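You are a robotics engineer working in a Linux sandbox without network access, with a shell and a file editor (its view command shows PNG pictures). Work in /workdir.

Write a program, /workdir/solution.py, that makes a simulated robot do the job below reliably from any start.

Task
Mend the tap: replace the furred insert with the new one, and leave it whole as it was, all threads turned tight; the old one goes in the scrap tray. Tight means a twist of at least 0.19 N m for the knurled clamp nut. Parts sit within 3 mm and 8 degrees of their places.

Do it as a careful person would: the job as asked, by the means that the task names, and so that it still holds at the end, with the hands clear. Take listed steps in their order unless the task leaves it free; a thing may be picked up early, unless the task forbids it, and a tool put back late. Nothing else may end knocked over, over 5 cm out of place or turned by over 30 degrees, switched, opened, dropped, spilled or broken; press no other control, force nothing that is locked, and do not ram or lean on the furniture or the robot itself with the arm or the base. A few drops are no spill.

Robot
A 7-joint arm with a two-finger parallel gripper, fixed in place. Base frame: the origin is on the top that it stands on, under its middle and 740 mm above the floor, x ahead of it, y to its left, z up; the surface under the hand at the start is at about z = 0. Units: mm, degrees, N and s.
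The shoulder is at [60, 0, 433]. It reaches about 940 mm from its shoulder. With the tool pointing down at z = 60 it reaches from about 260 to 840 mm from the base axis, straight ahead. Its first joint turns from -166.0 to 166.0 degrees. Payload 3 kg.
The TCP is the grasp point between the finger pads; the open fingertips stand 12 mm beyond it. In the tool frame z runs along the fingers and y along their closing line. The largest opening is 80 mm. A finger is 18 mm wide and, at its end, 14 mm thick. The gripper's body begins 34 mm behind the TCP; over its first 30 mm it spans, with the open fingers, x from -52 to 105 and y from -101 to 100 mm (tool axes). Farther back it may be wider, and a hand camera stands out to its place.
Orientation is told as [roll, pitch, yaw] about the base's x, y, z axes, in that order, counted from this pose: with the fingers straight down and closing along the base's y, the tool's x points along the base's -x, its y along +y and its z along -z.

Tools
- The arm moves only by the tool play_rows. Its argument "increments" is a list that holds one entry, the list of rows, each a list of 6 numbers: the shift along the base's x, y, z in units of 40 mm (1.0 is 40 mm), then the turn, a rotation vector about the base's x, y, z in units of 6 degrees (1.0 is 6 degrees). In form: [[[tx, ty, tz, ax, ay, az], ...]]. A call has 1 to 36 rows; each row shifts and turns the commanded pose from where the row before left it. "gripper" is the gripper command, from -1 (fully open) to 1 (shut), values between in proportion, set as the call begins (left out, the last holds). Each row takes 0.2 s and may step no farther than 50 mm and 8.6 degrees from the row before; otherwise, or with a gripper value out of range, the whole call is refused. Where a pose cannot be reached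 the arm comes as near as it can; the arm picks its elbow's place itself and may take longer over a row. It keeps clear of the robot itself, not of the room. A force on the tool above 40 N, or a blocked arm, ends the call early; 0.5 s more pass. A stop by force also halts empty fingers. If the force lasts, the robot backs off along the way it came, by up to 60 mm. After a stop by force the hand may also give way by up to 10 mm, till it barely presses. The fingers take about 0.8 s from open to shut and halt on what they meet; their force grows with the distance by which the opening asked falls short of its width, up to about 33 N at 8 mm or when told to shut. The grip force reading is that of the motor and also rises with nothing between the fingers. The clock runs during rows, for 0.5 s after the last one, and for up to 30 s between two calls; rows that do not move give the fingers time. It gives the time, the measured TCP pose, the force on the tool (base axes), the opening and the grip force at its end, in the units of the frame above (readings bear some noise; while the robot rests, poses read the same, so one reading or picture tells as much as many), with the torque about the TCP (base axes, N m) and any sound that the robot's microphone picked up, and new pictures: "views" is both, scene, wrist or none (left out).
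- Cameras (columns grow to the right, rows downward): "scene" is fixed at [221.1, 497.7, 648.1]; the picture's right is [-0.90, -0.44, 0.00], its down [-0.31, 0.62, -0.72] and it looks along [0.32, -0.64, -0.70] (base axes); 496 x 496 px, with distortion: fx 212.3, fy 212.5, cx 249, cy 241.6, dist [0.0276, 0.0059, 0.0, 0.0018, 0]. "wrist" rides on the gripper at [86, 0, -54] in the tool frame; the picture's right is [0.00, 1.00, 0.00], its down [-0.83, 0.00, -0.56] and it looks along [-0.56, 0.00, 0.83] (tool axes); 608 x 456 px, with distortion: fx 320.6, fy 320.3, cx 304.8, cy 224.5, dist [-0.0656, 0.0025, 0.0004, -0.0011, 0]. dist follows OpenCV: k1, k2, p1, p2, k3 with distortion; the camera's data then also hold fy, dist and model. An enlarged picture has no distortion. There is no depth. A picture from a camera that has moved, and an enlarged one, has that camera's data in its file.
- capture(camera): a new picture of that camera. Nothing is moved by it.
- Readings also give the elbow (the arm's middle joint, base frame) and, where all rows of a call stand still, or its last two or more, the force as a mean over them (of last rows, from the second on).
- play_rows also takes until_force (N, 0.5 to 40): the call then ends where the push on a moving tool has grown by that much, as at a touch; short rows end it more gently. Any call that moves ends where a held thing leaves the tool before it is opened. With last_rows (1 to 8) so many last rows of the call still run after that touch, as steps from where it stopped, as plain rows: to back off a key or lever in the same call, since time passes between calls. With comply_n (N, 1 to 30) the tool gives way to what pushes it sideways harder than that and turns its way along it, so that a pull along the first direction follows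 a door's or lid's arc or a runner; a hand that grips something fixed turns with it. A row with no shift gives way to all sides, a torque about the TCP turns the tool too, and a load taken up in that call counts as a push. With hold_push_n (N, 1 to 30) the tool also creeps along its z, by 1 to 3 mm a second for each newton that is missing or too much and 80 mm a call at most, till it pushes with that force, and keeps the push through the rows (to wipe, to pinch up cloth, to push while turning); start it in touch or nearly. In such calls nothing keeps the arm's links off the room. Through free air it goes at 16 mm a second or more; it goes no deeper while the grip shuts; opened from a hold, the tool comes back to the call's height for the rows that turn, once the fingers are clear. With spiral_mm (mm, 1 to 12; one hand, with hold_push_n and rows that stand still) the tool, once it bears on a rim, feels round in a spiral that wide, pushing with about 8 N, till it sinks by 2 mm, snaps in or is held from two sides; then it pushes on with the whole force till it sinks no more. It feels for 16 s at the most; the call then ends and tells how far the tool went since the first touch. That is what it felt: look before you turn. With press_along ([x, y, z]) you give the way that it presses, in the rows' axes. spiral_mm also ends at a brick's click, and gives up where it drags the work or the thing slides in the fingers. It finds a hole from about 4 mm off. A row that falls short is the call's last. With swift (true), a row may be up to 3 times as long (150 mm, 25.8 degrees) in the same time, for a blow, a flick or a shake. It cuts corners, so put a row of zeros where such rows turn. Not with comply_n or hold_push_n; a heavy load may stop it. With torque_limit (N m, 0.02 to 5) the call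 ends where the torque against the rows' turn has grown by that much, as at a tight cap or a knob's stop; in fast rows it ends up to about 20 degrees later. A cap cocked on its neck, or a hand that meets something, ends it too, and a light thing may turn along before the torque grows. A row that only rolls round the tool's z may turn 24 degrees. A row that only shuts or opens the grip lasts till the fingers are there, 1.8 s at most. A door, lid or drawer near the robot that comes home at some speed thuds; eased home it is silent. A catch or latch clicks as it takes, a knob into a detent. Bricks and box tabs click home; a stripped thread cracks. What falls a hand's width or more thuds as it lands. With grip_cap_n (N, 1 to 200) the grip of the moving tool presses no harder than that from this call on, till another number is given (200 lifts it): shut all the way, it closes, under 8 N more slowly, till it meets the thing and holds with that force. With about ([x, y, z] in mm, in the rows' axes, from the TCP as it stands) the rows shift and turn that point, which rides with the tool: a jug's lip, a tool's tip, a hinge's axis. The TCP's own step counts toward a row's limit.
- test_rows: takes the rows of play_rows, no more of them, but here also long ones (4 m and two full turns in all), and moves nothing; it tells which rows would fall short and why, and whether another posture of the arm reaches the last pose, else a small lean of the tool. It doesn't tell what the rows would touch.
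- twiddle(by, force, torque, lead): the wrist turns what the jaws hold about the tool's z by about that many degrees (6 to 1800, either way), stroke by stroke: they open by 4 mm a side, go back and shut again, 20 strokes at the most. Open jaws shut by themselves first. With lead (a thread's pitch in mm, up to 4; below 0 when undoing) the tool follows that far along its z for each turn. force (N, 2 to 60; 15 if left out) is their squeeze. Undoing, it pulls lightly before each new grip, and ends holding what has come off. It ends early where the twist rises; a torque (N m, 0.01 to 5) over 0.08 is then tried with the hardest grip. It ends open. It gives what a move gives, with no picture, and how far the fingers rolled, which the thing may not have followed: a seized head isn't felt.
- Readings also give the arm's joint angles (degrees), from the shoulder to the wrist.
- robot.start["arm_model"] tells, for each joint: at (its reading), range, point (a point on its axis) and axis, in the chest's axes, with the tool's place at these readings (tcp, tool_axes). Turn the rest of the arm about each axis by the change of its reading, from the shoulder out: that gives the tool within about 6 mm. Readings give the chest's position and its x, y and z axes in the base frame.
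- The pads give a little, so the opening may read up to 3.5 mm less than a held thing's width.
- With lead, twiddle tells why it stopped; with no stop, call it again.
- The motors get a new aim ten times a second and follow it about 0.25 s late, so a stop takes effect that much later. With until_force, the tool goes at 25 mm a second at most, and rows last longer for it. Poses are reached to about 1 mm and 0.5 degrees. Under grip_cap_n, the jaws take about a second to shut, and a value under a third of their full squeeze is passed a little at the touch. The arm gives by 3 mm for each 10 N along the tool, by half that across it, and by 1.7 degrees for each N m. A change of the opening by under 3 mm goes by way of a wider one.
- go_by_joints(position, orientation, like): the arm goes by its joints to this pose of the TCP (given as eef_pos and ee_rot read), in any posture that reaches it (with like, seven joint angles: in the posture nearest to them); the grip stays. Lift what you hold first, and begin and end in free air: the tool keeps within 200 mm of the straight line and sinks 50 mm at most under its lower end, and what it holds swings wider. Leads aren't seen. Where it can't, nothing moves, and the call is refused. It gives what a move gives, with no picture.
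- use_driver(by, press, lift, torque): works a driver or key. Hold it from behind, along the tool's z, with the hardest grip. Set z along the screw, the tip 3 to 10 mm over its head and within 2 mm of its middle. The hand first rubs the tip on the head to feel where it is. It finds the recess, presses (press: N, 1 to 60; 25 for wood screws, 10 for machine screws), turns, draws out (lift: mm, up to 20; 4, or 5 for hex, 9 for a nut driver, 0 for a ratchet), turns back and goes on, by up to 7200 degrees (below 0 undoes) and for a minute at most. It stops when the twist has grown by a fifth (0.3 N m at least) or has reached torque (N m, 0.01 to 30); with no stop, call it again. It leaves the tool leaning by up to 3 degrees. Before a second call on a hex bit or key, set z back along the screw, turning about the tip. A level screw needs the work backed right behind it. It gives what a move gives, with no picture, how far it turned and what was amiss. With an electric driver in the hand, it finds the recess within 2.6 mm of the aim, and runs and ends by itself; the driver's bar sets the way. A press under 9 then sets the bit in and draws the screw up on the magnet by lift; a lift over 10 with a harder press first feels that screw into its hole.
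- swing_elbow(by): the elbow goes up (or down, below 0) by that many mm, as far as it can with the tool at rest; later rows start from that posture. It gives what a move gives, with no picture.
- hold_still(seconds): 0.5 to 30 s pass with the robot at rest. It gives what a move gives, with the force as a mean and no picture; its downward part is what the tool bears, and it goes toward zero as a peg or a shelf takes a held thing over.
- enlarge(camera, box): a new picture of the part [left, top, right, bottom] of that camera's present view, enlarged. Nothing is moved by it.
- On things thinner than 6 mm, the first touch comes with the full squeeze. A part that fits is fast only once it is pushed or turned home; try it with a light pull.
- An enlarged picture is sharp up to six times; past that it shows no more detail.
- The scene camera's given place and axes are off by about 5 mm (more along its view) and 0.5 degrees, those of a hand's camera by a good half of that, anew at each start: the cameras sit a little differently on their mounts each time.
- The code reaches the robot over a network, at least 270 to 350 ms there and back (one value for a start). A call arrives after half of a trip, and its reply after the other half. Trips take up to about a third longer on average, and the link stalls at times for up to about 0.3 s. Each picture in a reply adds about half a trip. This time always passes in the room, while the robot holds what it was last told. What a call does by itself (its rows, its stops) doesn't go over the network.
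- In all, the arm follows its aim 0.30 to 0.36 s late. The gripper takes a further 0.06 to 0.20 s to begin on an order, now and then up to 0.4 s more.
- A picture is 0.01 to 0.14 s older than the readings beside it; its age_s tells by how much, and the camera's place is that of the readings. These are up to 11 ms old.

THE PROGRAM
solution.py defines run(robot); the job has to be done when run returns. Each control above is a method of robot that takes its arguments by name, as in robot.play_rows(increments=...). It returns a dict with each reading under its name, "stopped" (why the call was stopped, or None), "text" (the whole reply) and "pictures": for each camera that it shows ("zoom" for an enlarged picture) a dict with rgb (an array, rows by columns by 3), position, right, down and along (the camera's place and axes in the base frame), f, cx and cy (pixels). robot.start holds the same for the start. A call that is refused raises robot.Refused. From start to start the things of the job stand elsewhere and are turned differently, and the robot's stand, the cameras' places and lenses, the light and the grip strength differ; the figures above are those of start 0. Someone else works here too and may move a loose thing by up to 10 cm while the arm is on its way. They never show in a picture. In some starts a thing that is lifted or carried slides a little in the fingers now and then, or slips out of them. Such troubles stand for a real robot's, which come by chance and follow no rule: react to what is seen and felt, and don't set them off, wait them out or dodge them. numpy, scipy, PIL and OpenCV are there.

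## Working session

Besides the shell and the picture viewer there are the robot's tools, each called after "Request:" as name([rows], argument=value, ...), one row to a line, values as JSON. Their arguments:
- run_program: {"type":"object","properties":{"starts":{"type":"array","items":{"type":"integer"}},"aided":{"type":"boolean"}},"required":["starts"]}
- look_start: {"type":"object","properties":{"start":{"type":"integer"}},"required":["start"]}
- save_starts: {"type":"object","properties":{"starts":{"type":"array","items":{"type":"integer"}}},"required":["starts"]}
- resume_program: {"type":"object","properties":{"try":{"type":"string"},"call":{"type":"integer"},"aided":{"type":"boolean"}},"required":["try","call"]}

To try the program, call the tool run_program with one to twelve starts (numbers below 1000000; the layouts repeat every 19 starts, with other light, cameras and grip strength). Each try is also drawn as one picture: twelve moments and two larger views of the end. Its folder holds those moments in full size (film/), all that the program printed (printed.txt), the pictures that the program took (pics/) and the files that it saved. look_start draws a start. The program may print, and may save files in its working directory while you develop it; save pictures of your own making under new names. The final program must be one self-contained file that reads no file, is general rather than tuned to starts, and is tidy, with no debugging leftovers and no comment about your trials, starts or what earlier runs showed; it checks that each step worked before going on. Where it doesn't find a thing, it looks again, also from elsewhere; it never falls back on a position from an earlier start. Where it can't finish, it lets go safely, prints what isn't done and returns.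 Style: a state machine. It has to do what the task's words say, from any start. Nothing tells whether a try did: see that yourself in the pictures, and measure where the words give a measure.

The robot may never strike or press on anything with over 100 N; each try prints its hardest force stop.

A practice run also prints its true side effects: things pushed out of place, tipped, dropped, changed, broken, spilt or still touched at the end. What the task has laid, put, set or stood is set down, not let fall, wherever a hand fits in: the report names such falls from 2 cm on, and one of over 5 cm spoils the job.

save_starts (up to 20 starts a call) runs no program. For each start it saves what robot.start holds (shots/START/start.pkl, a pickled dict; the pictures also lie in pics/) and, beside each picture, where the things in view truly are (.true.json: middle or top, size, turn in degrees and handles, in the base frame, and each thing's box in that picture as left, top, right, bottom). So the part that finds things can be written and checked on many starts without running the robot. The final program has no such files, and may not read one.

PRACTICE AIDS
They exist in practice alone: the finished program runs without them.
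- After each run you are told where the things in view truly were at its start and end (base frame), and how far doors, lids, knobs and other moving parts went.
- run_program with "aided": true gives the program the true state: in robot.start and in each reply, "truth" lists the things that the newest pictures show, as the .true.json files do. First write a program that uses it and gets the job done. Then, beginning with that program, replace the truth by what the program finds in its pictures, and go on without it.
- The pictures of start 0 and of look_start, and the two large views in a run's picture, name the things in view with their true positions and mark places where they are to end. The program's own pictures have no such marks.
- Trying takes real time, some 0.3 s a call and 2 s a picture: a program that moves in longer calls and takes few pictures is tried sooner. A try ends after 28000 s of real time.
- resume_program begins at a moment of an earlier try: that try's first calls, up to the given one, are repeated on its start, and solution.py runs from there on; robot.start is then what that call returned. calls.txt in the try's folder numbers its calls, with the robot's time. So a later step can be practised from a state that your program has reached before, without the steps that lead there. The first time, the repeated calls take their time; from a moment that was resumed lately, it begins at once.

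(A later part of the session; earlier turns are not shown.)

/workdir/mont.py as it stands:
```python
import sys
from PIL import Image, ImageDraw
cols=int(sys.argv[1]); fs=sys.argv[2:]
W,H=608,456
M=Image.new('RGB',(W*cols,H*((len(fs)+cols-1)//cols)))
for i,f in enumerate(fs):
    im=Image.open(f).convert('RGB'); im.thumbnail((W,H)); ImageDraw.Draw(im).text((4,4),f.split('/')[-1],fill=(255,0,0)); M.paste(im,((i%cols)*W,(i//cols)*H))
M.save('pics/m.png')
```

```bash
cd /workdir; cat src/a_geometry.py src/b_things.py; cat src/z_dev.py; cat hook.py hook2.py; cat lg.sh
```

```text
"""Mends a mixer tap: strips it, swaps the furred insert and builds it up again.

Units are mm, degrees, N and s. Poses are 4 x 4 matrices in the base frame.
"""
import math
from contextlib import suppress
from dataclasses import dataclass, field
from functools import partial
from itertools import chain, islice, product

import cv2
import numpy as np
from numpy.linalg import inv, norm
from scipy import ndimage
from scipy.optimize import least_squares
from scipy.spatial.transform import Rotation


# ---------------------------------------------------------------- geometry

def pose(place=(0, 0, 0), yaw=0.0, pitch=0.0, roll=0.0):
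    matrix = np.eye(4)
    matrix[:3, :3] = Rotation.from_euler("xyz", [roll, pitch, yaw], degrees=True).as_matrix()
    matrix[:len(place), 3] = place
    return matrix


def nudge(change):
    """The pose made of a shift and a rotation vector in degrees."""
    matrix = pose(change[:3])
    matrix[:3, :3] = Rotation.from_rotvec(change[3:], degrees=True).as_matrix()
    return matrix


def jogged(matrix, change):
    """A pose shifted and turned on the spot, in the base's axes."""
    return nudge(np.r_[matrix[:3, 3] + change[:3], change[3:]]) @ moved_to(matrix, (0, 0, 0))


def raised(matrix, z):
    return pose((0, 0, z)) @ matrix


def moved_to(matrix, place):
    moved = matrix.copy()
    moved[:len(place), 3] = place
    return moved


def apart(a, b):
    """The level distance between two poses."""
    return norm(a[:2, 3] - b[:2, 3])


def apply(matrix, points):
    return np.asarray(points, float) @ matrix[:3, :3].T + matrix[:3, 3]


def wrap(angle, period=360.0):
    return (angle + period / 2) % period - period / 2


def yaw_of(matrix):
    return math.degrees(math.atan2(matrix[1, 0], matrix[0, 0]))


def tilt_of(matrix):
    return math.degrees(math.acos(np.clip(matrix[2, 2], -1, 1)))


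def heading(angle):
    return np.array([math.cos(math.radians(angle)), math.sin(math.radians(angle))])


def circle(radius, z, x=0.0, y=0.0):
    """Points of a level circle, each with its tangent."""
    a = np.linspace(0, 2 * np.pi, int(np.clip(3 * radius, 12, 64)), endpoint=False)
    c, s = np.cos(a), np.sin(a)
    return np.c_[x + radius * c, y + radius * s, z + 0 * a, -s, c, 0 * a]


def line(start, end, spacing=2.0):
    """Points of a straight edge, each with its tangent."""
    start, end = np.array(start, float), np.array(end, float)
    length = norm(end - start)
    share = np.linspace(0, 1, int(np.clip(length / spacing, 5, 40)) + 2)[1:-1, None]
    return np.hstack([start + share * (end - start), 0 * share + (end - start) / length])


def rectangle(x0, x1, y, z, corner=0.0, spacing=2.0):
    """The four sides of a level rectangle, without its rounded corners."""
    return [line((x0 + corner, -y, z), (x1 - corner, -y, z), spacing),
            line((x1, corner - y, z), (x1, y - corner, z), spacing),
            line((x1 - corner, y, z), (x0 + corner, y, z), spacing),
            line((x0, y - corner, z), (x0, corner - y, z), spacing)]


def posts(x, y, z0, z1):
    """The four upright edges of a block."""
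    return [line((i * x, j * y, z0), (i * x, j * y, z1)) for i in (-1, 1) for j in (-1, 1)]


class Shape:
    """A thing's look: its sharp edges, and the solids that may hide them.

    drums are (radius, bottom, top) about the z axis, blocks (x0, x1, half width, bottom, top).
    """

    def __init__(self, edges=(), drums=(), blocks=()):
        self.edges, self.drums, self.blocks = list(edges), list(drums), list(blocks)

    def __add__(self, other):
        return Shape(self.edges + other.edges, self.drums + other.drums,
                     self.blocks + other.blocks)

    def raised(self, z):
        return Shape([edge + [0, 0, z, 0, 0, 0] for edge in self.edges],
                     [(r, z0 + z, z1 + z) for r, z0, z1 in self.drums],
                     [(x0, x1, y, z0 + z, z1 + z) for x0, x1, y, z0, z1 in self.blocks])

    def bare(self):
        """The solids alone."""
        return Shape([], self.drums, self.blocks)

    def boxes(self):
        """The solids' bounding boxes, each as two opposite corners."""
        return ([((-r, -r, z0), (r, r, z1)) for r, z0, z1 in self.drums]
                + [((x0, -y, z0), (x1, y, z1)) for x0, x1, y, z0, z1 in self.blocks])

    def outline(self):
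        """Points all over the outside."""
        rings = [circle(r, z) for r, z0, z1 in self.drums for z in np.arange(z1, z0, -20)]
        rims = [side for x0, x1, y, _, z1 in self.blocks for side in rectangle(x0, x1, y, z1)]
        return np.vstack(self.edges + rings + rims)[::3, :3]

    def seen_from(self, eye):
        """The edge points that can be seen from a place, with their tangents."""
        edges = np.vstack(self.edges + self.flanks(eye))
        return edges[~self.hides(edges[:, :3], eye)]

    def flanks(self, eye):
        """The outlines of the drums that are seen from their side."""
        lines = []
        for radius, z0, z1 in self.drums:
            if norm(eye[:2]) > max(1.7 * abs(eye[2] - z1), 2 * radius):
                for side in (-1, 1):
                    angle = math.atan2(eye[1], eye[0]) + side * math.acos(radius / norm(eye[:2]))
                    x, y = radius * math.cos(angle), radius * math.sin(angle)
                    lines.append(line((x, y, z0), (x, y, z1)))
        return lines

    def hides(self, points, eye, skin=0.4):
        ray = eye - points
        ray[np.abs(ray) < 1e-6] = 1e-6

        def span(axis, low, high):
            ends = (np.array([[low + skin], [high - skin]]) - points[:, axis]) / ray[:, axis]
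            return ends.min(0), ends.max(0)

        def crossed(*spans):
            enter, leave = zip(*spans)
            return np.maximum(np.max(enter, 0), 0) < np.minimum(np.min(leave, 0), 1)

        hidden = np.zeros(len(points), bool)
        flat = (ray[:, :2] ** 2).sum(1)
        nearest = -(points[:, :2] * ray[:, :2]).sum(1) / flat
        miss = ((points[:, :2] + nearest[:, None] * ray[:, :2]) ** 2).sum(1)
        for radius, z0, z1 in self.drums:
            half = np.sqrt(np.maximum((radius - skin) ** 2 - miss, 0) / flat)
            hidden |= crossed((nearest - half, nearest + half), span(2, z0, z1))
        for x0, x1, y, z0, z1 in self.blocks:
            hidden |= crossed(span(0, x0, x1), span(1, -y, y), span(2, z0, z1))
        return hidden


# ---------------------------------------------------------------- the things

# The tap's origin is on the table under its column, with x along the spout.
# A part's origin is the middle of its foot.
PLATE = Shape(rectangle(-73.2, 134, 59, 6.7, 3) + [circle(31.8, 12.2)]
              + [circle(6.1, 8.6, x, y) for x in (-60.2, 119.4) for y in (-45, 45)],
              drums=[(28, 8, 87.5)], blocks=[(-73, 134, 59, 0, 6.5), (0, 126, 13.5, 50, 70)])
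SPOUT = Shape(rectangle(30, 125, 12.5, 68)[:3])
SEAT = Shape([circle(20.7, 98), circle(18.6, 98.9), circle(27.7, 87.7)], drums=[(20.7, 88, 98)])
INSERT = Shape([circle(17.45, 20.85), circle(17.4, 0), circle(4, 21.3, 0, 10.5),
                circle(4, 21.3, 0, -10.5)] + rectangle(-7.9, 7.9, 3, 26.9, 0.7)
               + posts(7.9, 3, 21, 27) + rectangle(-3.6, 3.6, 3.6, 0),
               drums=[(17.4, 0, 21)], blocks=[(-7.9, 7.9, 3, 21, 27)])
STEM = Shape(rectangle(-4.93, 4.93, 4.93, 71.2, 0.7) + posts(4.93, 4.93, 50, 70),
             blocks=[(-5, 5, 5, 45, 71.2)])
BOSS = STEM + Shape([circle(11.65, 45.15)], drums=[(11.9, 30, 45)])
COLLAR = Shape([circle(18.95, 0), circle(18.85, 7.35)], drums=[(18.9, 0, 7.3)])
CORE = BOSS + Shape([circle(17.6, 0.5), circle(17.6, 7.1), circle(17.6, 11.8)],
                    drums=[(17.6, 0, 24)])
CARTRIDGE = CORE + COLLAR.raised(23.4)
NUT = Shape([circle(23.95, 0), circle(21.7, 0), circle(23.95, 54.3), circle(23, 55.45),
             circle(13.25, 55.35)], drums=[(23.95, 0, 54.5)])
SHROUD = Shape([circle(27.8, 0), circle(25.3, 0), circle(25.75, 62.35), circle(13.45, 65.35)],
               drums=[(27.8, 0, 57), (25.7, 57, 62.3)])
RING = Shape([circle(16.35, 0), circle(16.45, 7.15), circle(8.65, 8)], drums=[(16.35, 0, 7.2)])
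LEVER = Shape([circle(18.7, 0), circle(16.9, 23.85)] + rectangle(20, 90.5, 7.1, 20.4, 1)[:3]
              + rectangle(20, 90, 8.8, 18, 1)[::2] + rectangle(20, 90, 7.1, 9.4, 1)[::2]
              + rectangle(-5.5, 5.5, 5.5, 0),
              drums=[(18.7, 0, 22)], blocks=[(0, 91, 7.5, 10, 20), (0, 91, 9, 10, 18)])
HANDLE_END = (62, 0, 15)
BODY = sum((SPOUT.raised(z) for z in (-20, -40, -60)), PLATE + SEAT)   # with no room under it
WHOLE = PLATE + SPOUT + SHROUD.raised(88) + RING.raised(156).bare() + LEVER.raised(163)
TRAY = Shape(rectangle(-64.7, 64.7, 54.7, 23, 12) + rectangle(-60.5, 60.5, 50.5, 25, 9))
TRAY_FLOOR = 4.0

# Weights for the logarithms of red, green and blue: on that colour the sum is 1 over the table's.
BLUE = (-4.5, 0.0, 4.5)
GREEN = (-6.0, 12.0, -6.0)


@dataclass(eq=False)
class Thing:
    """A loose thing: its look, how it is held and fitted, and where it is thought to be."""
    name: str
    shape: Shape
    radius: float
    height: float
    period: int = 0       # the turn after which it looks the same; 0 if it is round
    seat: float = 0.0     # the height of its foot as it sits loose in the tap
    mouth: float = 0.0    # the height that its foot must clear on the way in or out
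    grip: float = 0.0     # the TCP's height over its foot
    width: float = 0.0    # the opening that holds it there
    waist: float = 0.0    # how far from its foot it is taken when it lies on its side
    crown: float = 0.0    # the height of its foot when it stands on its head
    handle: float = 0.0   # the room that its handle adds to its radius
    tint: tuple = None
    likeness: float = 0.7  # the share of its edges that a picture must show
    keeps_turn: bool = True  # whether it goes back turned just as it came out
    rest: np.ndarray = field(default_factory=pose)  # how it lies on a level surface
    sag: np.ndarray = field(default_factory=pose)   # from its seat to its place in the whole tap
    pose: np.ndarray = None

    def fitted(self, tap):
        return raised(tap, self.seat) @ self.sag

    def rests(self, rolls):
        """The ways in which it may come to lie, with so many rolls when it is on its side."""
        rolls = np.linspace(0, self.period, rolls if self.period else 1, endpoint=False)
        sides = [pose((0, 0, self.radius), pitch=90) @ pose(yaw=roll)
                 for roll in ((-84, 84) if self.handle else rolls)]
        head = pose((0, 0, self.crown), pitch=180)
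        return [self.rest] + sides * bool(self.waist) + [head] * bool(self.crown)

    def middle(self, placed):
        return apply(placed, (0, 0, self.height / 2))

    def is_held_by(self, opening):
        """Whether fingers that have shut to an opening can be holding it."""
        return opening > 6 if self.handle and not self.stands else abs(opening - self.width) < 3.5

    @property
    def extent(self):
        return self.radius + self.handle

    @property
    def stands(self):
        return tilt_of(self.pose) < 45


class Things:
    def __init__(self):
        self.lever = Thing("lever", LEVER, 18.7, 26, 360, 164.5, 182, 14.5, 37.4, 12, 25, handle=41,
                           likeness=0.5, rest=pose((0, 0, 2.5), pitch=7), sag=pose(pitch=3))
        self.ring = Thing("heat stop ring", RING, 16.5, 8, 0, 156, 182, 13.5, 31.7, 4)
        self.shroud = Thing("shroud", SHROUD, 28, 66, 0, 88, 182, 63, 55, 44, 65.5, likeness=0.6)
        self.nut = Thing("clamp nut", NUT, 24, 56, 0, 94, 182, 56.5, 47.6, 36, 55.5, likeness=0.6,
                         keeps_turn=False, sag=pose((0, 0, -5)))
        self.collar = Thing("pressure ring", COLLAR, 19, 8, 0, 133.4, 182, 15.5, 37, 4)
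        self.cartridge = Thing("cartridge", CARTRIDGE, 18, 72, 90, 110, 116, 46.5, 23.5, 46)
        self.old = Thing("furred insert", INSERT, 17.5, 28, 180, 88, 99, 24.5, 33.6, 10.5, 21)
        self.new = Thing("new insert", INSERT, 17.5, 28, 180, 88, 99, 24.5, 33.6, 10.5, 21,
                         tint=BLUE, keeps_turn=False)
        self.tray = Thing("scrap tray", TRAY, 85, 25, 180, tint=GREEN, likeness=0.4)
        self.stack = [self.lever, self.ring, self.shroud, self.nut, self.cartridge]
        self.all = self.stack + [self.old, self.new, self.tray]


# ================================================================ development appendix
import json as _json, time as _time, traceback as _tb
from PIL import Image as _Image
_LOG = open('log.txt', 'w')
def _log(*a): print(*a, file=_LOG, flush=True)
np.set_printoptions(precision=2, suppress=True, linewidth=200)
_S = dict(n=0, calls=0, job=None, state='', truth={}, r=None)
_NAMES = {'lever':'tap lever','heat stop ring':'heat stop ring','shroud':'tap shroud','clamp nut':'knurled clamp nut','cartridge':'tap cartridge','furred insert':'furred insert','new insert':'new insert','scrap tray':'scrap tray','pressure ring':'pressure ring'}
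def _p(m): return 'None' if m is None else '(%.1f %.1f %.1f y%.1f t%.1f)' % (*m[:3, 3], yaw_of(m), tilt_of(m))
def _true(th):
    t = _S['truth'].get(_NAMES[th.name])
    return '' if not t else 'TRUE %s y%s t%s' % (t.get('centre', t.get('top')), t['yaw'], t.get('tilt'))
_T0 = _time.time()
def _count():
    _S['calls'] += 1
    if _S['calls'] > 1500 or _time.time() - _T0 > 4000: raise RuntimeError('dev cap')
class _Spy:
    def __init__(s, robot): s.robot = robot; s.start = robot.start; s.Refused = robot.Refused; _S['r'] = robot.start
    def _note(s, r):
        _count()
        _S['truth'].update({t['name']: t for t in (r.get('truth') or [])})
        for k, p in (r.get('pictures') or {}).items():
            job = _S['job']
            name = '%03d_%s_%s%s' % (_S['n'], _S['state'], job.part.name.split()[-1 if 'insert' not in job.part.name else 0] if job.steps else '', 'z' if k == 'zoom' else ''); _S['n'] += 1
            _Image.fromarray(p['rgb']).save(name + '.png', compress_level=1)
            _json.dump({a: np.array(b).tolist() for a, b in p.items() if a != 'rgb'} | {'eef': _S['r']['eef_pos'], 'rot': _S['r']['ee_rot'], 'truth': _S['truth'], 'w': _S['r']['grip_width'], 'err': job.arm.camera.error.tolist()}, open(name + '.json', 'w'))
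            _log(_S['calls'], '   pic', name)
        return r
    def capture(s, **k): return s._note(s.robot.capture(**k))
    def test_rows(s, **k):
        r = s.robot.test_rows(**k); _count()
        if 'every row' not in r['text']: _log(_S['calls'], '   test', r['text'][:170])
        return r
    def go_by_joints(s, **k):
        j = _S['r']['joint angles']
        try: r = s._note(s.robot.go_by_joints(**k))
        except s.Refused as e: _count(); _log(_S['calls'], '   go_by_joints refused', e, j); raise
        _S['r'] = r; _log(_S['calls'], '   go_by_joints', j, '->', r['joint angles'], 't', r['time'], 'e', np.round(np.array(r['eef_pos']) - k['position'], 1), r['stopped'] or '')
        return r
    def enlarge(s, **k): return s._note(s.robot.enlarge(**k))
    def play_rows(s, **k):
        rows = np.array(k['increments'][0]); goal = _S['job'].arm.aim[:3, 3] + rows[:, :3].sum(0) * 40
        r = s._note(s.robot.play_rows(**k)); _S['r'] = r
        extra = [l[:150] for l in r['text'].split('\n') if not l.startswith(('joints allow', 'mean force', 'stopped in')) and l.split(':')[0] not in ('time','eef_pos','ee_rot','contact_force','moment','grip_width','finger_force','joint angles','elbow','chest position','chest axes')]
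        _log(_S['calls'], ' n%d' % len(rows), {a[:7]: round(b, 2) for a, b in k.items() if a != 'increments'} or '', 't', r['time'], 'p', r['eef_pos'], 'e', np.round(np.array(r['eef_pos']) - goal, 1), 'r', r['ee_rot'], 'F', r['contact_force'], 'Mz', r['moment'][2], 'w', r['grip_width'], 'f', r['finger_force'], 'j', ' '.join('%.0f' % j for j in r['joint angles']), 'STOP ' + r['stopped'][:50] if r['stopped'] else '', extra or '')
        return r
def _wrap_state(name):
    f = getattr(Job, name)
    def g(self):
        _S['state'] = name; t = _time.process_time()
        _log('==', name, self.part.name if self.steps else '', 'tries', self.tries)
        try: return f(self)
        except Exception as e: _log('!!', type(e).__name__, e); raise
        finally:
            if name in ('survey', 'find_axis'): _log('   tap', _p(self.bench.tap), 'tray', _p(self.things.tray.pose), 'new', _p(self.things.new.pose), 'cam', self.arm.camera.error, _true(self.things.shroud), 'cpu %.1f' % (_time.process_time() - t))
    g.__name__ = name
    setattr(Job, name, g)
for _n in 'survey look search shove dangle grasp find_axis unscrew lift park regrasp scrap fit tighten check back_off after_slip finish give_up'.split(): _wrap_state(_n)
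_refine = refine
def refine(*a, **k):
    out = _refine(*a, **k); _S.setdefault('ag', []).append(round(float(out[1]), 2)); return out
def _wrap_fn(name):
    f = globals()[name]
    def g(thing, view, guess, *a):
        _S['ag'] = []; out = f(thing, view, guess, *a)
        _log('   ', name, thing.name, 'guess', _p(guess), '->', _p(out), _S['ag'], _true(thing)); return out
    globals()[name] = g
_wrap_fn('locate'); _wrap_fn('locate_held')
_identify = identify
def identify(part, views, guesses, *a):
    _S['ag'] = []; out = _identify(part, views, guesses, *a)
    _log('    identify', part.name, 'guess', _p(guesses[0]), '->', _p(out), sorted(_S['ag'])[::-1][:6], _true(part)); return out
_grasp = Bench.grasp
def _g(self, part, now):
    tool = _grasp(self, part, now); _log('    grasp pose', _p(tool @ DOWN), 'twist %.0f room %.0f' % (twist_of(tool), clearance(tool, part.width + 26, self.solids(part)))); return tool
Bench.grasp = _g
def run(robot):
    job = _S['job'] = Job(_Spy(robot))
    try: job.run()
    except Exception: _log(_tb.format_exc()); print(_tb.format_exc()[-600:])
    print('end', _S['r']['time'], 'calls', _S['calls'], 'left', len(job.steps))

import random
_rng = random.Random(0); _done = set()
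def _lie(self):
    arm, part = self.arm, self.part
    _S['state'] = 'drop'
    tool = self.bench.parking(part, arm); self.bench.tried.pop()
    self.travel(raised(tool, 200))
    way = heading(bearing(tool[:, 3]) - 90 + _rng.uniform(-70, 70))
    tipped = jogged(arm.aim, np.r_[0, 0, 0, 55 * way, 0])
    with suppress(Setback): arm.move(tipped); arm.move(raised(tipped, -130))
    arm.part = None
    with suppress(Setback): arm.follow([arm.aim] * 2, opening=80)
    arm.move(raised(arm.aim, 150)); arm.move(upright(arm.aim[:3, 3], twist_of(arm.aim)), opening=0)
    arm.part = part; print('DROP lie', part.name)
    raise Slipped('practice')
def _high(self, over):
    arm, part, bench = self.arm, self.part, self.bench
    _S['state'] = 'drop'
    target = raised(bench.tap, part.mouth + _rng.uniform(5, 25))
    goal = bench.fitting(part, arm.held, target, twist_of(arm.aim))
    off = _rng.uniform(0, 9) if over else _rng.uniform(35, 140)
    self.travel(pose(off * heading(_rng.uniform(0, 360))) @ goal)
    arm.part = None
    arm.follow([arm.aim] * 2, opening=arm.opening + 8)
    arm.move(raised(arm.aim, 30)); arm.follow([arm.aim], opening=0)
    arm.part = part; print('DROP', 'over' if over else 'high', part.name, round(off))
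    raise Slipped('practice')
_carry = Job.carry
def _c(self):
    key = (self.part.name, self.deliver.__name__)
    if key in _done or key not in _PLAN: return _carry(self)
    _done.add(key); mode = _PLAN[key]
    return (lambda: _lie(self)) if mode == 'lie' else (lambda: _high(self, mode == 'over'))
Job.carry = _c
_run = run
def run(robot):
    _rng.seed(int(robot.start['pictures']['wrist']['rgb'].sum()))
    _run(robot)

_drops = [0]
def _roll(self):
    arm, part = self.arm, self.part
    _S['state'] = 'drop'
    tool = self.bench.parking(part, arm); self.bench.tried.pop()
    self.travel(raised(tool, 250))
    tipped = arm.aim @ pose(roll=_rng.choice((-1, 1)) * _rng.uniform(60, 80))
    with suppress(Setback): arm.move(tipped); arm.move(raised(tipped, -110))
    arm.part = None
    with suppress(Setback): arm.follow([arm.aim] * 2, opening=80)
    arm.move(arm.aim @ pose((0, 0, -50))); arm.move(raised(arm.aim, 150)); arm.move(upright(arm.aim[:3, 3], twist_of(arm.aim)), opening=0)
    arm.part = part; print('DROP roll')
    raise Slipped('practice')
def _c2(self):
    if tilt_of(self.arm.held @ DOWN) >= 10: return self.regrasp
    _drops[0] += 1; self.tries = 0
    if _drops[0] > 3: self.park(); print('ALL RECOVERED'); return self.finish
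    return (lambda: _roll(self)) if _drops[0] == 1 else (lambda: _high(self, False))
Job.carry = _c2
_lg = Arm.let_go
def _let_go(self, *a):
    if self.part is not None and not self.part.stands:
        self.look(); _log('    LETGO', _p(self.part.pose), 'mid', apply(self.part.pose, (36.5, 0, 13)), _true(self.part))
    return _lg(self, *a)
Arm.let_go = _let_go
_rg = Job.regrasp
def _regrasp(self):
    p = self.arm.tool @ self.arm.held; _log('    HANG', _p(p), 'mid', apply(p, (36.5, 0, 13)), _true(self.part), _S['ag'][-10:]); return _rg(self)
Job.regrasp = _regrasp
MOST_TRIES = 7
#!/bin/bash
# lg.sh run pattern before after
grep -B${3:-5} -A${4:-10} -E "$2" runs/$1/log.txt | sed -E "s/ e \[[^]]*\]//; s/Mz \S+ //; s/: the force on the tool changed by ?//; s/ +/ /g" | cut -c1-${5:-230}
```

```bash
cd /workdir; cat src/c_vision.py; ls runs | tail -20
```

```text
# ---------------------------------------------------------------- vision

# The side views of a finger's tip and of its root: out from the pad, and along the tool.
FINGER_PROFILES = [[(-1, 13), (16, 13), (16, -8), (-1, -8)],
                   [(3, -4), (16, -2), (30, -22), (30, -45), (13, -45), (10, -24)]]
MOUNT_PLAY = np.array([2.8, 2.8, 4.5, 0.3, 0.3, 0.3])   # how far the camera may sit off


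class Camera:
    """The hand camera: where it rides on the tool, the error in that, and its colour cast."""

    def __init__(self, picture, tool):
        self.mount = inv(tool) @ self.stated(picture)
        self.lens = picture
        self.table_colour = np.zeros(3)
        self.doubt(np.zeros(6))

    def doubt(self, error):
        """Takes an error as a first guess, of which nothing is known for sure."""
        self.error = error
        self.knowledge = np.diag(MOUNT_PLAY ** -2)

    @staticmethod
    def stated(picture):
        matrix = pose(picture["position"])
        matrix[:3, :3] = np.transpose([picture["right"], picture["down"], picture["along"]])
        return matrix


def to_pixels(picture, points):
    """Projects points that are given in the camera's own axes."""
    depth = np.maximum(points[..., 2], 1e-3)
    x, y = (np.clip(points[..., i] / depth, -2, 2) for i in (0, 1))
    k1, k2, p1, p2, k3 = picture.get("dist", np.zeros(5))
    r = x * x + y * y
    gain = 1 + r * (k1 + r * (k2 + r * k3))
    x, y = (x * gain + 2 * p1 * x * y + p2 * (r + 2 * x * x),
            y * gain + 2 * p2 * x * y + p1 * (r + 2 * y * y))
    return np.stack([picture["cx"] + picture["f"] * x,
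                     picture["cy"] + picture.get("fy", picture["f"]) * y], -1)


def sample(image, pixels, border=cv2.BORDER_CONSTANT):
    pixels = np.asarray(pixels, np.float32)
    return cv2.remap(image, pixels[..., 0], pixels[..., 1], cv2.INTER_LINEAR, borderMode=border)


def slopes(image):
    return [cv2.Scharr(image, cv2.CV_32F, dx, 1 - dx, scale=1 / 32) for dx in (1, 0)]


class View:
    """One picture of the hand camera, with the fingers masked out."""

    def __init__(self, camera, picture, opening):
        self.camera, self.picture = camera, picture
        self.stated = camera.stated(picture)
        self.tool = self.stated @ inv(camera.mount)
        self.rgb = cv2.GaussianBlur(np.asarray(picture["rgb"], np.float32) / 255, (0, 0), 1.0)
        self.lab = cv2.cvtColor(self.rgb, cv2.COLOR_RGB2Lab)
        self.slopes = slopes(self.lab)
        self.usable = np.zeros(self.rgb.shape[:2], np.uint8)
        self.usable[3:-3, 3:-3] = 1
        for side in (-1, 1):
            for profile in FINGER_PROFILES:
                corners = [(x, side * (opening / 2 + y), z) for y, z in profile for x in (-11, 11)]
                outline = self.project(apply(self.tool, corners)).round().astype(np.int32)
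                cv2.fillConvexPoly(self.usable, cv2.convexHull(outline), 0)

    @property
    def frame(self):
        return self.stated @ nudge(self.camera.error)

    @property
    def eye(self):
        return self.frame[:3, 3]

    def project(self, points):
        return to_pixels(self.picture, apply(inv(self.frame), points))

    def shows(self, pixels):
        return sample(self.usable, pixels) > 0

    def ignore(self, shape, placed):
        """Masks out the edges of a thing whose pose is known."""
        points = apply(placed, shape.seen_from(apply(inv(placed), self.eye))[:, :3])
        radii = 3 * self.picture["f"] / norm(points - self.eye, axis=1)
        for (x, y), radius in zip(self.project(points), radii):
            cv2.circle(self.usable, (round(x), round(y)), math.ceil(radius), 0, -1)

    def colours(self, points):
        """The logarithms of red, green and blue at a grid of points, and which of them show."""
        pixels = self.project(points)
        return np.log(sample(self.rgb, pixels) + 0.016), self.shows(pixels)

    def edge_field(self, points):
        """Edges on a level grid of points: strength and doubled direction as a complex number."""
        pixels = self.project(points)
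        gx, gy = slopes(sample(self.lab, pixels, cv2.BORDER_REPLICATE))
        field = (gx * gx - gy * gy + 2j * gx * gy).sum(-1)
        size = np.sqrt(np.abs(field))
        shown = ndimage.binary_erosion(self.shows(pixels))
        return field / (size + 1e-6) / (size + 2.0) * shown

    def match(self, shape, placed, reach):
        """Pairs a shape's edge points with the picture's edges within reach (mm) of them.

        Gives the points, their pixels, the edge's normal there, a weight, and the pixels to a mm.
        """
        edges = shape.seen_from(apply(inv(placed), self.eye))
        points = apply(placed, edges[:, :3])
        pixels = self.project(points)
        keep = self.shows(pixels[None])[0] if len(edges) else np.zeros(0, bool)
        if keep.sum() < 3:
            return None
        edges, points, pixels = edges[keep], points[keep], pixels[keep]
        along = self.project(apply(placed, edges[:, :3] + 0.1 * edges[:, 3:])) - pixels
        along /= norm(along, axis=1, keepdims=True) + 1e-9
        across = along[:, ::-1] * [1, -1]
        scale = self.picture["f"] / norm(points - self.eye, axis=1)
        width = max(reach * np.median(scale), 2.0)
        steps = np.arange(-math.ceil(width) - 1, math.ceil(width) + 1.5)
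        probes = pixels[:, None] + steps[:, None] * across[:, None]
        gx, gy = (sample(g, probes) for g in self.slopes)
        rise, drift = (norm(gx * d[:, None, :1] + gy * d[:, None, 1:], axis=2)
                       for d in (across, along))
        strength = np.maximum(rise - 2 * drift - 0.15, 0) * self.shows(probes)
        strength = strength / (strength + 1.0)
        before, middle, after = rise[:, :-2], rise[:, 1:-1], rise[:, 2:]
        merit = strength[:, 1:-1] * (middle >= before) * (middle > after)
        index = np.arange(len(edges)), (merit * np.exp(-(steps[1:-1] / width) ** 2)).argmax(1)
        bend = np.minimum(before + after - 2 * middle, -1e-6)[index]
        offset = steps[1:-1][index[1]] + np.clip((before - after)[index] / (2 * bend), -1, 1)
        return edges[:, :3], pixels + offset[:, None] * across, across, merit[index], scale


def search(shape, views, guess, half, cell, turns=(0,), count=1):
    """Tries a shape at every place of a square round a guess; gives the best poses."""
    eye = np.mean([view.eye for view in views], 0)
    edges = shape.seen_from(apply(inv(guess), eye if half < 200 else guess[:3, 3] + [0, 0, 2e3]))
    edges = edges[np.abs(edges[:, 3:] @ guess[2, :3]) < 0.8]
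    edges = edges[::max(1, len(edges) // 160)]
    arms, tangents = edges[:, :3] @ guess[:3, :3].T, edges[:, 3:] @ guess[:3, :3].T
    size = 2 * int(half / cell) + 1
    rim = int(norm(arms[:, :2], axis=1).max() / cell) + 2
    axis = (np.arange(size + 2 * rim) - size // 2 - rim) * cell
    gx, gy = np.meshgrid(axis, axis)
    levels = np.round(arms[:, 2] / cell).astype(int)
    fields = {}
    for level in set(levels):
        grid = np.dstack([gx, gy, 0 * gx + arms[levels == level, 2].mean()]) + guess[:3, 3]
        field = sum(view.edge_field(grid) for view in views)
        fields[level] = [cv2.GaussianBlur(part.astype(np.float32), (0, 0), 0.7)
                         for part in (field.real, field.imag)]
    best, best_turn = np.full((size, size), -np.inf), np.zeros((size, size))
    for turn in turns:
        spin = np.exp(1j * math.radians(turn))
        spots = (arms[:, 0] + 1j * arms[:, 1]) * spin / cell + rim * (1 + 1j)
        facings = -((tangents[:, 0] + 1j * tangents[:, 1]) * spin) ** 2
        score = np.zeros((size, size), np.float32)
        for spot, facing, level in zip(spots, facings, levels):
            i, j = round(spot.imag), round(spot.real)
            for part, share in zip(fields[level], (facing.real, facing.imag)):
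                score += np.float32(share) * part[i:i + size, j:j + size]
        best_turn[score > best] = turn
        best = np.maximum(best, score)
    peaks = np.argwhere(best == ndimage.maximum_filter(best, 7))
    found = []
    for i, j in sorted(peaks, key=lambda peak: -best[tuple(peak)])[:count]:
        placed = pose(yaw=best_turn[i, j]) @ guess
        placed[:3, 3] = guess[:3, 3] + [axis[j + rim], axis[i + rim], 0]
        found.append(placed)
    return found


def refine(shape, views, guess, freedom, reaches=(3, 2, 1.2, 0.8), calibrate=False):
    """Draws a pose onto the edges in the views; gives it and how well they agree (0 to 1).

    freedom holds how far the pose may be off: three shifts and three turns in the base's axes.
    With calibrate, the camera's error is corrected as well.
    """
    camera = views[0].camera
    free = np.flatnonzero(np.r_[freedom, [calibrate] * 6])
    prior = np.zeros((12, 12))
    prior[:6, :6] = np.diag(np.maximum(freedom, 1e-3) ** -2.0)
    prior[6:, 6:] = camera.knowledge
    start = np.r_[np.zeros(6), camera.error]
    state, normal, agreement = start.copy(), prior, 0.0
    for reach in reaches:
        pairs = [(view, view.match(shape, jogged(guess, state[:6]), reach)) for view in views]
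        pairs = [(view, *match) for view, match in pairs if match]
        if not pairs:
            break
        merit, scale = (np.concatenate([pair[i] for pair in pairs]) for i in (4, 5))

        def misses(x):
            placed, eye = jogged(guess, x[:6]), nudge(x[6:])
            return np.concatenate([
                ((to_pixels(view.picture, apply(inv(view.stated @ eye) @ placed, points))
                  - pixels) * across).sum(1) for view, points, pixels, across, _, _ in pairs])

        miss = misses(state)
        jacobian = np.transpose([(misses(state + 0.01 * np.eye(12)[i]) - miss) / 0.01
                                 for i in free])
        noise = np.hypot(0.6, 0.25 * scale)
        step = np.zeros(len(free))
        for _ in range(6):
            left = miss + jacobian @ step
            spread = np.maximum(0.3 * reach * scale, 0.7)
            weight = merit / (1 + (left / spread) ** 2) ** 2 / noise ** 2 / 4
            normal = prior[np.ix_(free, free)] + jacobian.T @ (weight[:, None] * jacobian)
            pull = jacobian.T @ (weight * miss) + (prior @ (state - start))[free]
            step = -np.linalg.solve(normal, pull)
        state[free] += step
        camera.error = state[6:].copy()
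        agreed = (merit > 0.15) & (np.abs(left) < np.hypot(1.0, 0.5 * scale))
        agreement = agreed.sum() / max(len(agreed), 40)
    if calibrate and agreement:
        camera.knowledge = inv(inv(normal)[-6:, -6:])
    return jogged(guess, state[:6]), agreement


def ranked(fits):
    """Tuples in the order of their last entry, the highest first."""
    return sorted(fits, key=lambda fit: -fit[-1])


def colours_on(views, placed, radius, z):
    """The colours that the views show on a circle about a pose."""
    spots = apply(placed, circle(radius, z)[None, :, :3])
    return np.vstack([colours[shown] for colours, shown in (v.colours(spots) for v in views)])


def has_tint(thing, views, placed):
    if thing.tint is None:
        return True
    seen = colours_on(views, placed, 0.7 * thing.radius, 0.75 * thing.height)
    return len(seen) > 0 and np.median((seen - views[0].camera.table_colour) @ thing.tint) > 1


def turns_of(thing, guess, step):
    """The turns about the upright that make a thing at a pose look different."""
    return np.arange(0, 360 if 45 < tilt_of(guess) < 135 else thing.period or 1, step)


def candidates(thing, views, guesses, half, allowed=lambda placed: True):
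    """The poses that a thing may have in a wide square round the guesses, the likeliest first."""
    big = thing.extent > 40
    fits = []
    for guess in guesses:
        turns = turns_of(thing, guess, 5 if big else 15)
        places = search(thing.shape, views, guess, half, 4 if big else 2.5, turns, 100)
        places = (place for place in places if allowed(place) and has_tint(thing, views, place))
        fits += [refine(thing.shape, views, place, [5, 5, 0, 0, 0, 6], (5, 3, 2))
                 for place in islice(places, 6)]
    return [placed for placed, _ in ranked(
        (placed, agreement - apart(placed, guesses[0]) / 2500) for placed, agreement in fits)]


def identify(part, views, guesses, allowed, likeness):
    """A part's pose, however it has fallen, if close views show it near one of the guesses."""
    fits = []
    for guess in guesses:
        turns = turns_of(part, guess, 6)
        for place in search(part.shape, views, guess, 15 + part.height / 2, 1.5, turns, 2):
            if allowed(place) and has_tint(part, views, place):
                placed, agreement = refine(part.shape, views, place, [2, 2, 3, 0, 0, 4])
                lift = placed[2, 3] - guess[2, 3]
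                fits.append((raised(placed, -lift * (abs(lift) < 3.5)), agreement))
    for placed, _ in ranked(fits)[:3]:
        tipped, agreement = refine(part.shape, views, placed, [3, 3, 5, 8, 8, 4], (5, 4, 3, 2, 1.2))
        fits.append((tipped, agreement - 0.06))
    fits = ranked((placed, agreement - tilt_of(placed) / 4000) for placed, agreement in fits)
    return fits[0][0] if fits and fits[0][1] > likeness else None


def turns_near(thing):
    """The turns to try about a thing's expected one."""
    span = min(thing.period / 2, 90 if thing.shape is INSERT else 45)
    return np.arange(-span, span + 1, 3)


def steadied(thing, placed, guess):
    """The cartridge's thin stem tells its turn only roughly, so a small change is not believed."""
    change = wrap(yaw_of(placed) - yaw_of(guess))
    return placed @ pose(yaw=-change) if thing.period == 90 and abs(change) < 6 else placed


def locate(thing, view, guess, half):
    """A standing thing's pose, if the view shows it within half (mm) of a guess."""
    freedom = [2, 2, 0, 0, 0, 5 * bool(thing.period)]
    places = search(thing.shape, [view], guess, half, max(1, half / 15), turns_near(thing), 2)
    fits = [refine(thing.shape, [view], place, freedom) for place in places + [guess]]
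    placed, agreement = max(fits, key=lambda fit: fit[1] - 0.01 * apart(fit[0], guess))
    if agreement < thing.likeness or not has_tint(thing, [view], placed):
        return None
    return steadied(thing, placed, guess)


def locate_held(part, view, guess):
    """A part's pose between the fingers, where it may have turned, sunk or tipped."""
    freedom = np.array([2, 2, 1.5, 0, 0, 5.0 * bool(part.period)])
    place = search(part.shape, [view], guess, 4, 0.5, turns_near(part))[0]
    placed, agreement = refine(part.shape, [view], place, freedom)
    tipped, better = refine(part.shape, [view], placed, freedom + [1, 1, 0, 4, 4, 0])
    if part.shape is LEVER or (tilt_of(inv(placed) @ tipped) > 3 and better > agreement + 0.05):
        placed, agreement = tipped, better
    return steadied(part, placed, guess) if agreement >= part.likeness - 0.15 else None


def find_taps(views, centre, half):
    """The poses that the whole tap may have, each with its agreement, the likeliest first."""
    places = search(WHOLE, views, pose(centre[:2]), half, 5, np.arange(0, 360, 4), 3)
    return ranked(refine(WHOLE, views, place, [8, 8, 3, 0, 0, 5], (8, 5, 3)) for place in places)


def fit_tap(views, guess):
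    """The whole tap's pose and agreement; corrects the camera's error on it."""
    views[0].camera.doubt(views[0].camera.error)
    return refine(WHOLE, views, guess, [20, 20, 0, 0, 0, 10], (8, 6, 4, 3, 3, 2, 1.2), True)


def reconcile(views, centre):
    """Finds the tap in each view alone, and the pose and camera error that fit them all."""
    views[0].camera.doubt(np.zeros(6))
    sights = ranked((view, *find_taps([view], centre, 90)[0]) for view in views)
    corners = [(-73, -59, 0), (134, 59, 0), (0, 0, 180)]

    def misses(x):
        gaps = [apply(view.stated @ nudge(x[3:]) @ inv(view.stated) @ seen, corners)
                - apply(pose(x[:2], x[2]), corners) for view, seen, _ in sights]
        return np.r_[np.ravel(gaps), x[3:] / MOUNT_PLAY]

    best = sights[0][1]
    x = least_squares(misses, np.r_[best[:2, 3], yaw_of(best), np.zeros(6)], loss="cauchy",
                      f_scale=4).x
    views[0].camera.doubt(x[3:])
    return pose(x[:2], x[2])


def cluttered(views, grid):
    """Which points of a grid on the table show something other than the bare top."""
    colours, shown = (np.array(x) for x in zip(*(view.colours(grid) for view in views)))
    inner = norm(grid - grid.mean((0, 1)), axis=2) < 300
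    red, green, blue = np.moveaxis(colours, -1, 0)
    redness, blueness, light = (x - np.median(x[shown & inner])
                                for x in (red - green, blue - green, green))
    bare = shown & (np.abs(redness) < 0.07) & (-0.2 < blueness) & (blueness < 0.045)
    return (bare & (light > -0.5)).sum(0) <= 0.55 * shown.sum(0)
043_start0
043_start1
043_start10
043_start14
043_start2
043_start3
043_start4
043_start6
043_start7
043_start9
044_start0
044_start1
044_start10
044_start14
044_start2
044_start3
044_start4
044_start6
044_start7
044_start9
```

```bash
cd /workdir; for s in 1 6 7; do echo "=== $s"; ./lg.sh 044_start$s "STOP .*(force on the tool|blocked)" 0 0 250 | grep -v until_f | head -12; grep -E "^==|^!!" runs/044_start$s/log.txt | tr '\n' ';' | cut -c1-1500; echo; done
```

```text
=== 1
44 n2 t 85.2 p [306.1, -489.1, 174.3] r [67.0, 0.3, 50.9] F [0.2, 0.4, 2.8] w 80.0 f 0.1 j -57 67 2 58 -20 121 -105 STOP stopped in row 2: the force on the tool passed its ['stops so far: 1, the hardest at 40 N']
== survey lever tries 0;== look lever tries 0;== grasp lever tries 0;== lift lever tries 0;== back_off lever tries 1;== look lever tries 1;== search lever tries 1;!! Setback the lever was not found;== back_off lever tries 6;== look lever tries 6;== search lever tries 6;!! Setback the lever was not found;== give_up lever tries 11;== finish lever tries 11;

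=== 6
179 n13 {'gripper': -1.0} t 315.0 p [217.7, -723.3, 350.4] r [0.5, -0.1, 102.4] F [-0.1, 1.1, -0.3] w 79.9 f 0.0 j -49 49 -45 71 33 74 -195 STOP stopped in row 10: the force on the tool passed it ['stops so far: 1, the hardest at 40 N']
--
285 n13 {'gripper': -1.0} t 498.9 p [217.7, -723.4, 351.7] r [0.2, 0.1, 102.0] F [0.2, 0.1, -0.5] w 79.9 f 0.1 j -66 41 -16 72 11 69 -185 STOP stopped in row 10: the force on the tool passed it ['stops so far: 2, the hardest at 40 N']
--
389 n13 {'gripper': -1.0} t 677.2 p [217.1, -722.8, 350.9] r [-0.3, -0.3, 101.1] F [0.0, 0.5, -0.3] w 79.9 f 0.1 j -97 43 28 71 -20 71 -170 STOP stopped in row 10: the force on the tool passed it ['stops so far: 3, the hardest at 40 N']
--
493 n13 {'gripper': -1.0} t 856.6 p [218.7, -727.7, 349.1] r [-0.1, 0.4, 98.9] F [-0.3, 0.3, -0.7] w 79.9 f 0.2 j -115 61 68 68 -55 82 -154 STOP stopped in row 10: the force on the tool passed it ['stops so far: 4, the hardest at 53 N']
--
608 n8 {'gripper': -1.0} t 1052.5 p [189.1, -725.3, 321.7] r [-0.4, 0.2, -169.9] F [-0.1, 2.2, 0.1] w 79.9 f 0.0 j -91 42 16 75 -11 66 96 STOP stopped in row 8: the force on the tool passed its ['stops so far: 5, the hardest at 53 N']
--
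721 n8 {'gripper': -1.0} t 1245.1 p [195.5, -734.0, 322.0] r [0.0, 0.0, -168.9] F [0.0, 0.4, 0.0] w 79.9 f 0.0 j -108 51 44 70 -35 72 105 STOP stopped in row 8: the force on the tool passed its ['stops so far: 6, the hardest at 53 N']
== survey lever tries 0;== look lever tries 0;== grasp lever tries 0;== lift lever tries 0;== after_slip lever tries 1;== search lever tries 1;== grasp lever tries 1;== lift lever tries 1;== after_slip lever tries 1;== search lever tries 1;!! Setback stopped in row 10: the force on the tool passed its limit at 40 N (the readings are from after the stop); the commanded pose is now the measured one;== back_off lever tries 2;== look lever tries 2;== search lever tries 2;!! Setback stopped in row 10: the force on the tool passed its limit at 40 N (the readings are from after the stop); the commanded pose is now the measured one;== back_off lever tries 3;== look lever tries 3;== search lever tries 3;!! Setback stopped in row 10: the force on the tool passed its limit at 40 N (the readings are from after the stop); the commanded pose is now the measured one;== back_off lever tries 4;== look lever tries 4;== search lever tries 4;!! Setback stopped in row 10: the force on the tool passed its limit at 53 N (the readings are from after the stop); the commanded pose is now the measured one;== back_off lever tries 5;== look lever tries 5;== search lever tries 5;!! Setback stopped in row 8: the force on the tool passed its limit at 40 N (the readings are from after the stop); the commanded pose is now the measured one;== back_off lever tries 6;== look lever tries 6;== search lever tries 6;!! Setback stopped in row 8: the force on the tool passed its limit at 47 N (the readings are from af

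=== 7
40 n4 t 72.9 p [514.3, 303.3, 194.4] r [-60.5, -3.3, 153.0] F [-0.6, -0.3, -1.4] w 37.4 f 35.7 j -57 90 64 126 -143 11 -46 STOP stopped in row 4: the arm was blocked (forearm on ['the forearm leant on something, up to 65 N', 'hardest press of base, t
--
95 n19 {'gripper': -1.0} t 176.2 p [779.7, 165.7, 320.7] r [-0.1, -0.3, -76.7] F [-1.3, 0.8, 0.3] w 80.1 f 0.1 j 29 43 -22 74 16 66 82 STOP stopped in row 19: the force on the tool passed it ['hardest press of base, trunk or arm so far: 55 N', 'stops
== survey lever tries 0;== look lever tries 0;== grasp lever tries 0;== lift lever tries 0;== after_slip lever tries 1;== search lever tries 1;!! Setback stopped in row 19: the force on the tool passed its limit at 40 N (the readings are from after the stop); the commanded pose is now the measured one;== back_off lever tries 2;== look lever tries 2;== search lever tries 2;!! Setback the lever was not found;== give_up lever tries 7;== finish lever tries 7;
```

```bash
cd /workdir; ls runs/044_start6 | head -8; ls runs/044_start6/*.png | wc -l; ls runs/044_start6/film | head -20; sed -n '1,400p' runs/044_start6/log.txt | grep -E "^==|^!!|identify|tap \(|pic" | cut -c1-200 | head -90
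```

```text
000_survey_lever.json
000_survey_lever.png
001_survey_lever.json
001_survey_lever.png
002_survey_lever.json
002_survey_lever.png
003_survey_lever.json
003_survey_lever.png
299
00_0s.png
01_39s.png
02_85s.png
03_126s.png
04_182s.png
05_292s.png
06_409s.png
07_634s.png
08_743s.png
09_872s.png
10_1076s.png
11_1247s.png
== survey lever tries 0
3    pic 000_survey_lever
5    pic 001_survey_lever
7    pic 002_survey_lever
9    pic 003_survey_lever
12    pic 004_survey_lever
14    pic 005_survey_lever
16    pic 006_survey_lever
18    pic 007_survey_lever
21    pic 008_survey_lever
23    pic 009_survey_lever
25    pic 010_survey_lever
27    pic 011_survey_lever
   tap (454.1 -423.6 0.0 y135.1 t0.0) tray (213.2 -225.2 0.0 y134.8 t0.0) new (430.9 -175.3 0.0 y50.4 t0.0) cam [ 0.47  2.43  1.42 -0.06 -0.09  0.15] TRUE [454.0, -423.0, 121.0] y135.0 t0 cpu 4.2
== look lever tries 0
30    pic 012_look_leverz
== grasp lever tries 0
== lift lever tries 0
== after_slip lever tries 1
== search lever tries 1
50    pic 013_search_lever
52    pic 014_search_lever
54    pic 015_search_lever
56    pic 016_search_lever
59    pic 017_search_leverz
61    pic 018_search_leverz
63    pic 019_search_leverz
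65    pic 020_search_leverz
    identify lever guess (512.0 -338.1 2.5 y0.0 t7.0) -> (510.0 -338.0 2.5 y-5.6 t7.0) [0.64, 0.62, 0.49, 0.46, 0.38, 0.3] TRUE [548.0, -341.0, 11.0] y-5.0 t7
== grasp lever tries 1
== lift lever tries 1
== after_slip lever tries 1
== search lever tries 1
82    pic 021_search_leverz
84    pic 022_search_leverz
86    pic 023_search_leverz
88    pic 024_search_leverz
    identify lever guess (454.1 -423.6 164.5 y135.1 t0.0) -> None [0.16, 0.14, 0.14, 0.14, 0.13, 0.13] TRUE [374.0, -342.0, 84.0] y135.0 t90
91    pic 025_search_lever
93    pic 026_search_lever
95    pic 027_search_lever
97    pic 028_search_lever
100    pic 029_search_leverz
102    pic 030_search_leverz
104    pic 031_search_leverz
106    pic 032_search_leverz
    identify lever guess (235.7 -382.3 2.5 y0.0 t7.0) -> None [0.26, 0.26] TRUE [374.0, -342.0, 84.0] y135.0 t90
109    pic 033_search_leverz
111    pic 034_search_leverz
113    pic 035_search_leverz
115    pic 036_search_leverz
    identify lever guess (345.5 -431.4 2.5 y0.0 t7.0) -> None [0.29, 0.28, 0.25, 0.25, 0.23, 0.21] TRUE [374.0, -342.0, 84.0] y135.0 t90
118    pic 037_search_lever
120    pic 038_search_lever
122    pic 039_search_lever
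124    pic 040_search_lever
127    pic 041_search_leverz
129    pic 042_search_leverz
131    pic 043_search_leverz
133    pic 044_search_leverz
    identify lever guess (409.0 -394.4 2.5 y0.0 t7.0) -> None [0.29, 0.28, 0.24, 0.23, 0.23, 0.23] TRUE [374.0, -342.0, 84.0] y135.0 t90
136    pic 045_search_leverz
138    pic 046_search_leverz
140    pic 047_search_leverz
142    pic 048_search_leverz
    identify lever guess (338.7 -326.6 2.5 y0.0 t7.0) -> None [0.3, 0.29, 0.29, 0.29, 0.28, 0.26] TRUE [374.0, -342.0, 84.0] y135.0 t90
145    pic 049_search_lever
147    pic 050_search_lever
149    pic 051_search_lever
151    pic 052_search_lever
154    pic 053_search_leverz
156    pic 054_search_leverz
158    pic 055_search_leverz
160    pic 056_search_leverz
    identify lever guess (302.4 -420.5 2.5 y0.0 t7.0) -> None [] TRUE [374.0, -342.0, 84.0] y135.0 t90
163    pic 057_search_leverz
165    pic 058_search_leverz
167    pic 059_search_leverz
169    pic 060_search_leverz
    identify lever guess (280.4 -397.3 2.5 y0.0 t7.0) -> None [] TRUE [374.0, -342.0, 84.0] y135.0 t90
172    pic 061_search_lever
174    pic 062_search_lever
176    pic 063_search_lever
178    pic 064_search_lever
!! Setback stopped in row 10: the force on the tool passed its limit at 40 N (the readings are from after the stop); the commanded pose is now the measured one
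== back_off lever tries 2
== look lever tries 2
185    pic 065_look_leverz
== search lever tries 2
188    pic 066_search_leverz
```

```bash
cd /workdir; python3 mont.py 3 runs/044_start6/film/05_292s.png runs/044_start6/film/06_409s.png runs/044_start6/06[1-4]_search_lever.png >/dev/null; ./lg.sh 044_start6 "^179 " 3 6 260
```

```text
176 pic 063_search_lever
177 n7 t 309.4 p [383.7, -544.5, 349.9] r [0.2, -0.2, 121.0] F [-0.2, 0.2, 0.2] w 79.9 f 0.0 j -16 28 -50 104 24 60 -196 
178 pic 064_search_lever
179 n13 {'gripper': -1.0} t 315.0 p [217.7, -723.3, 350.4] r [0.5, -0.1, 102.4] F [-0.1, 1.1, -0.3] w 79.9 f 0.0 j -49 49 -45 71 33 74 -195 STOP stopped in row 10: the force on the tool passed it ['stops so far: 1, the hardest at 40 N']
!! Setback stopped in row 10: the force on the tool passed its limit at 40 N (the readings are from after the stop); the commanded pose is now the measured one
== back_off lever tries 2
180 n11 {'until_f': 15} t 318.1 p [218.4, -722.0, 401.0] r [0.1, -0.2, 102.7] F [-0.2, -1.0, -0.1] w 79.9 f 0.1 j -50 46 -45 66 31 80 -194 ['stops so far: 1, the hardest at 40 N']
181 n20 t 323.1 p [454.5, -423.3, 389.7] r [-0.4, -0.3, -1.9] F [0.9, 0.9, 0.6] w 79.9 f 0.1 j 25 32 -81 114 35 65 -69 ['stops so far: 1, the hardest at 40 N']
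182 go_by_joints [25.0, 31.5, -80.9, 113.8, 34.9, 64.7, -68.7] -> [-44.7, 7.4, -2.5, 115.5, 0.4, 56.9, -45.0] t 326.8 
== look lever tries 2
```

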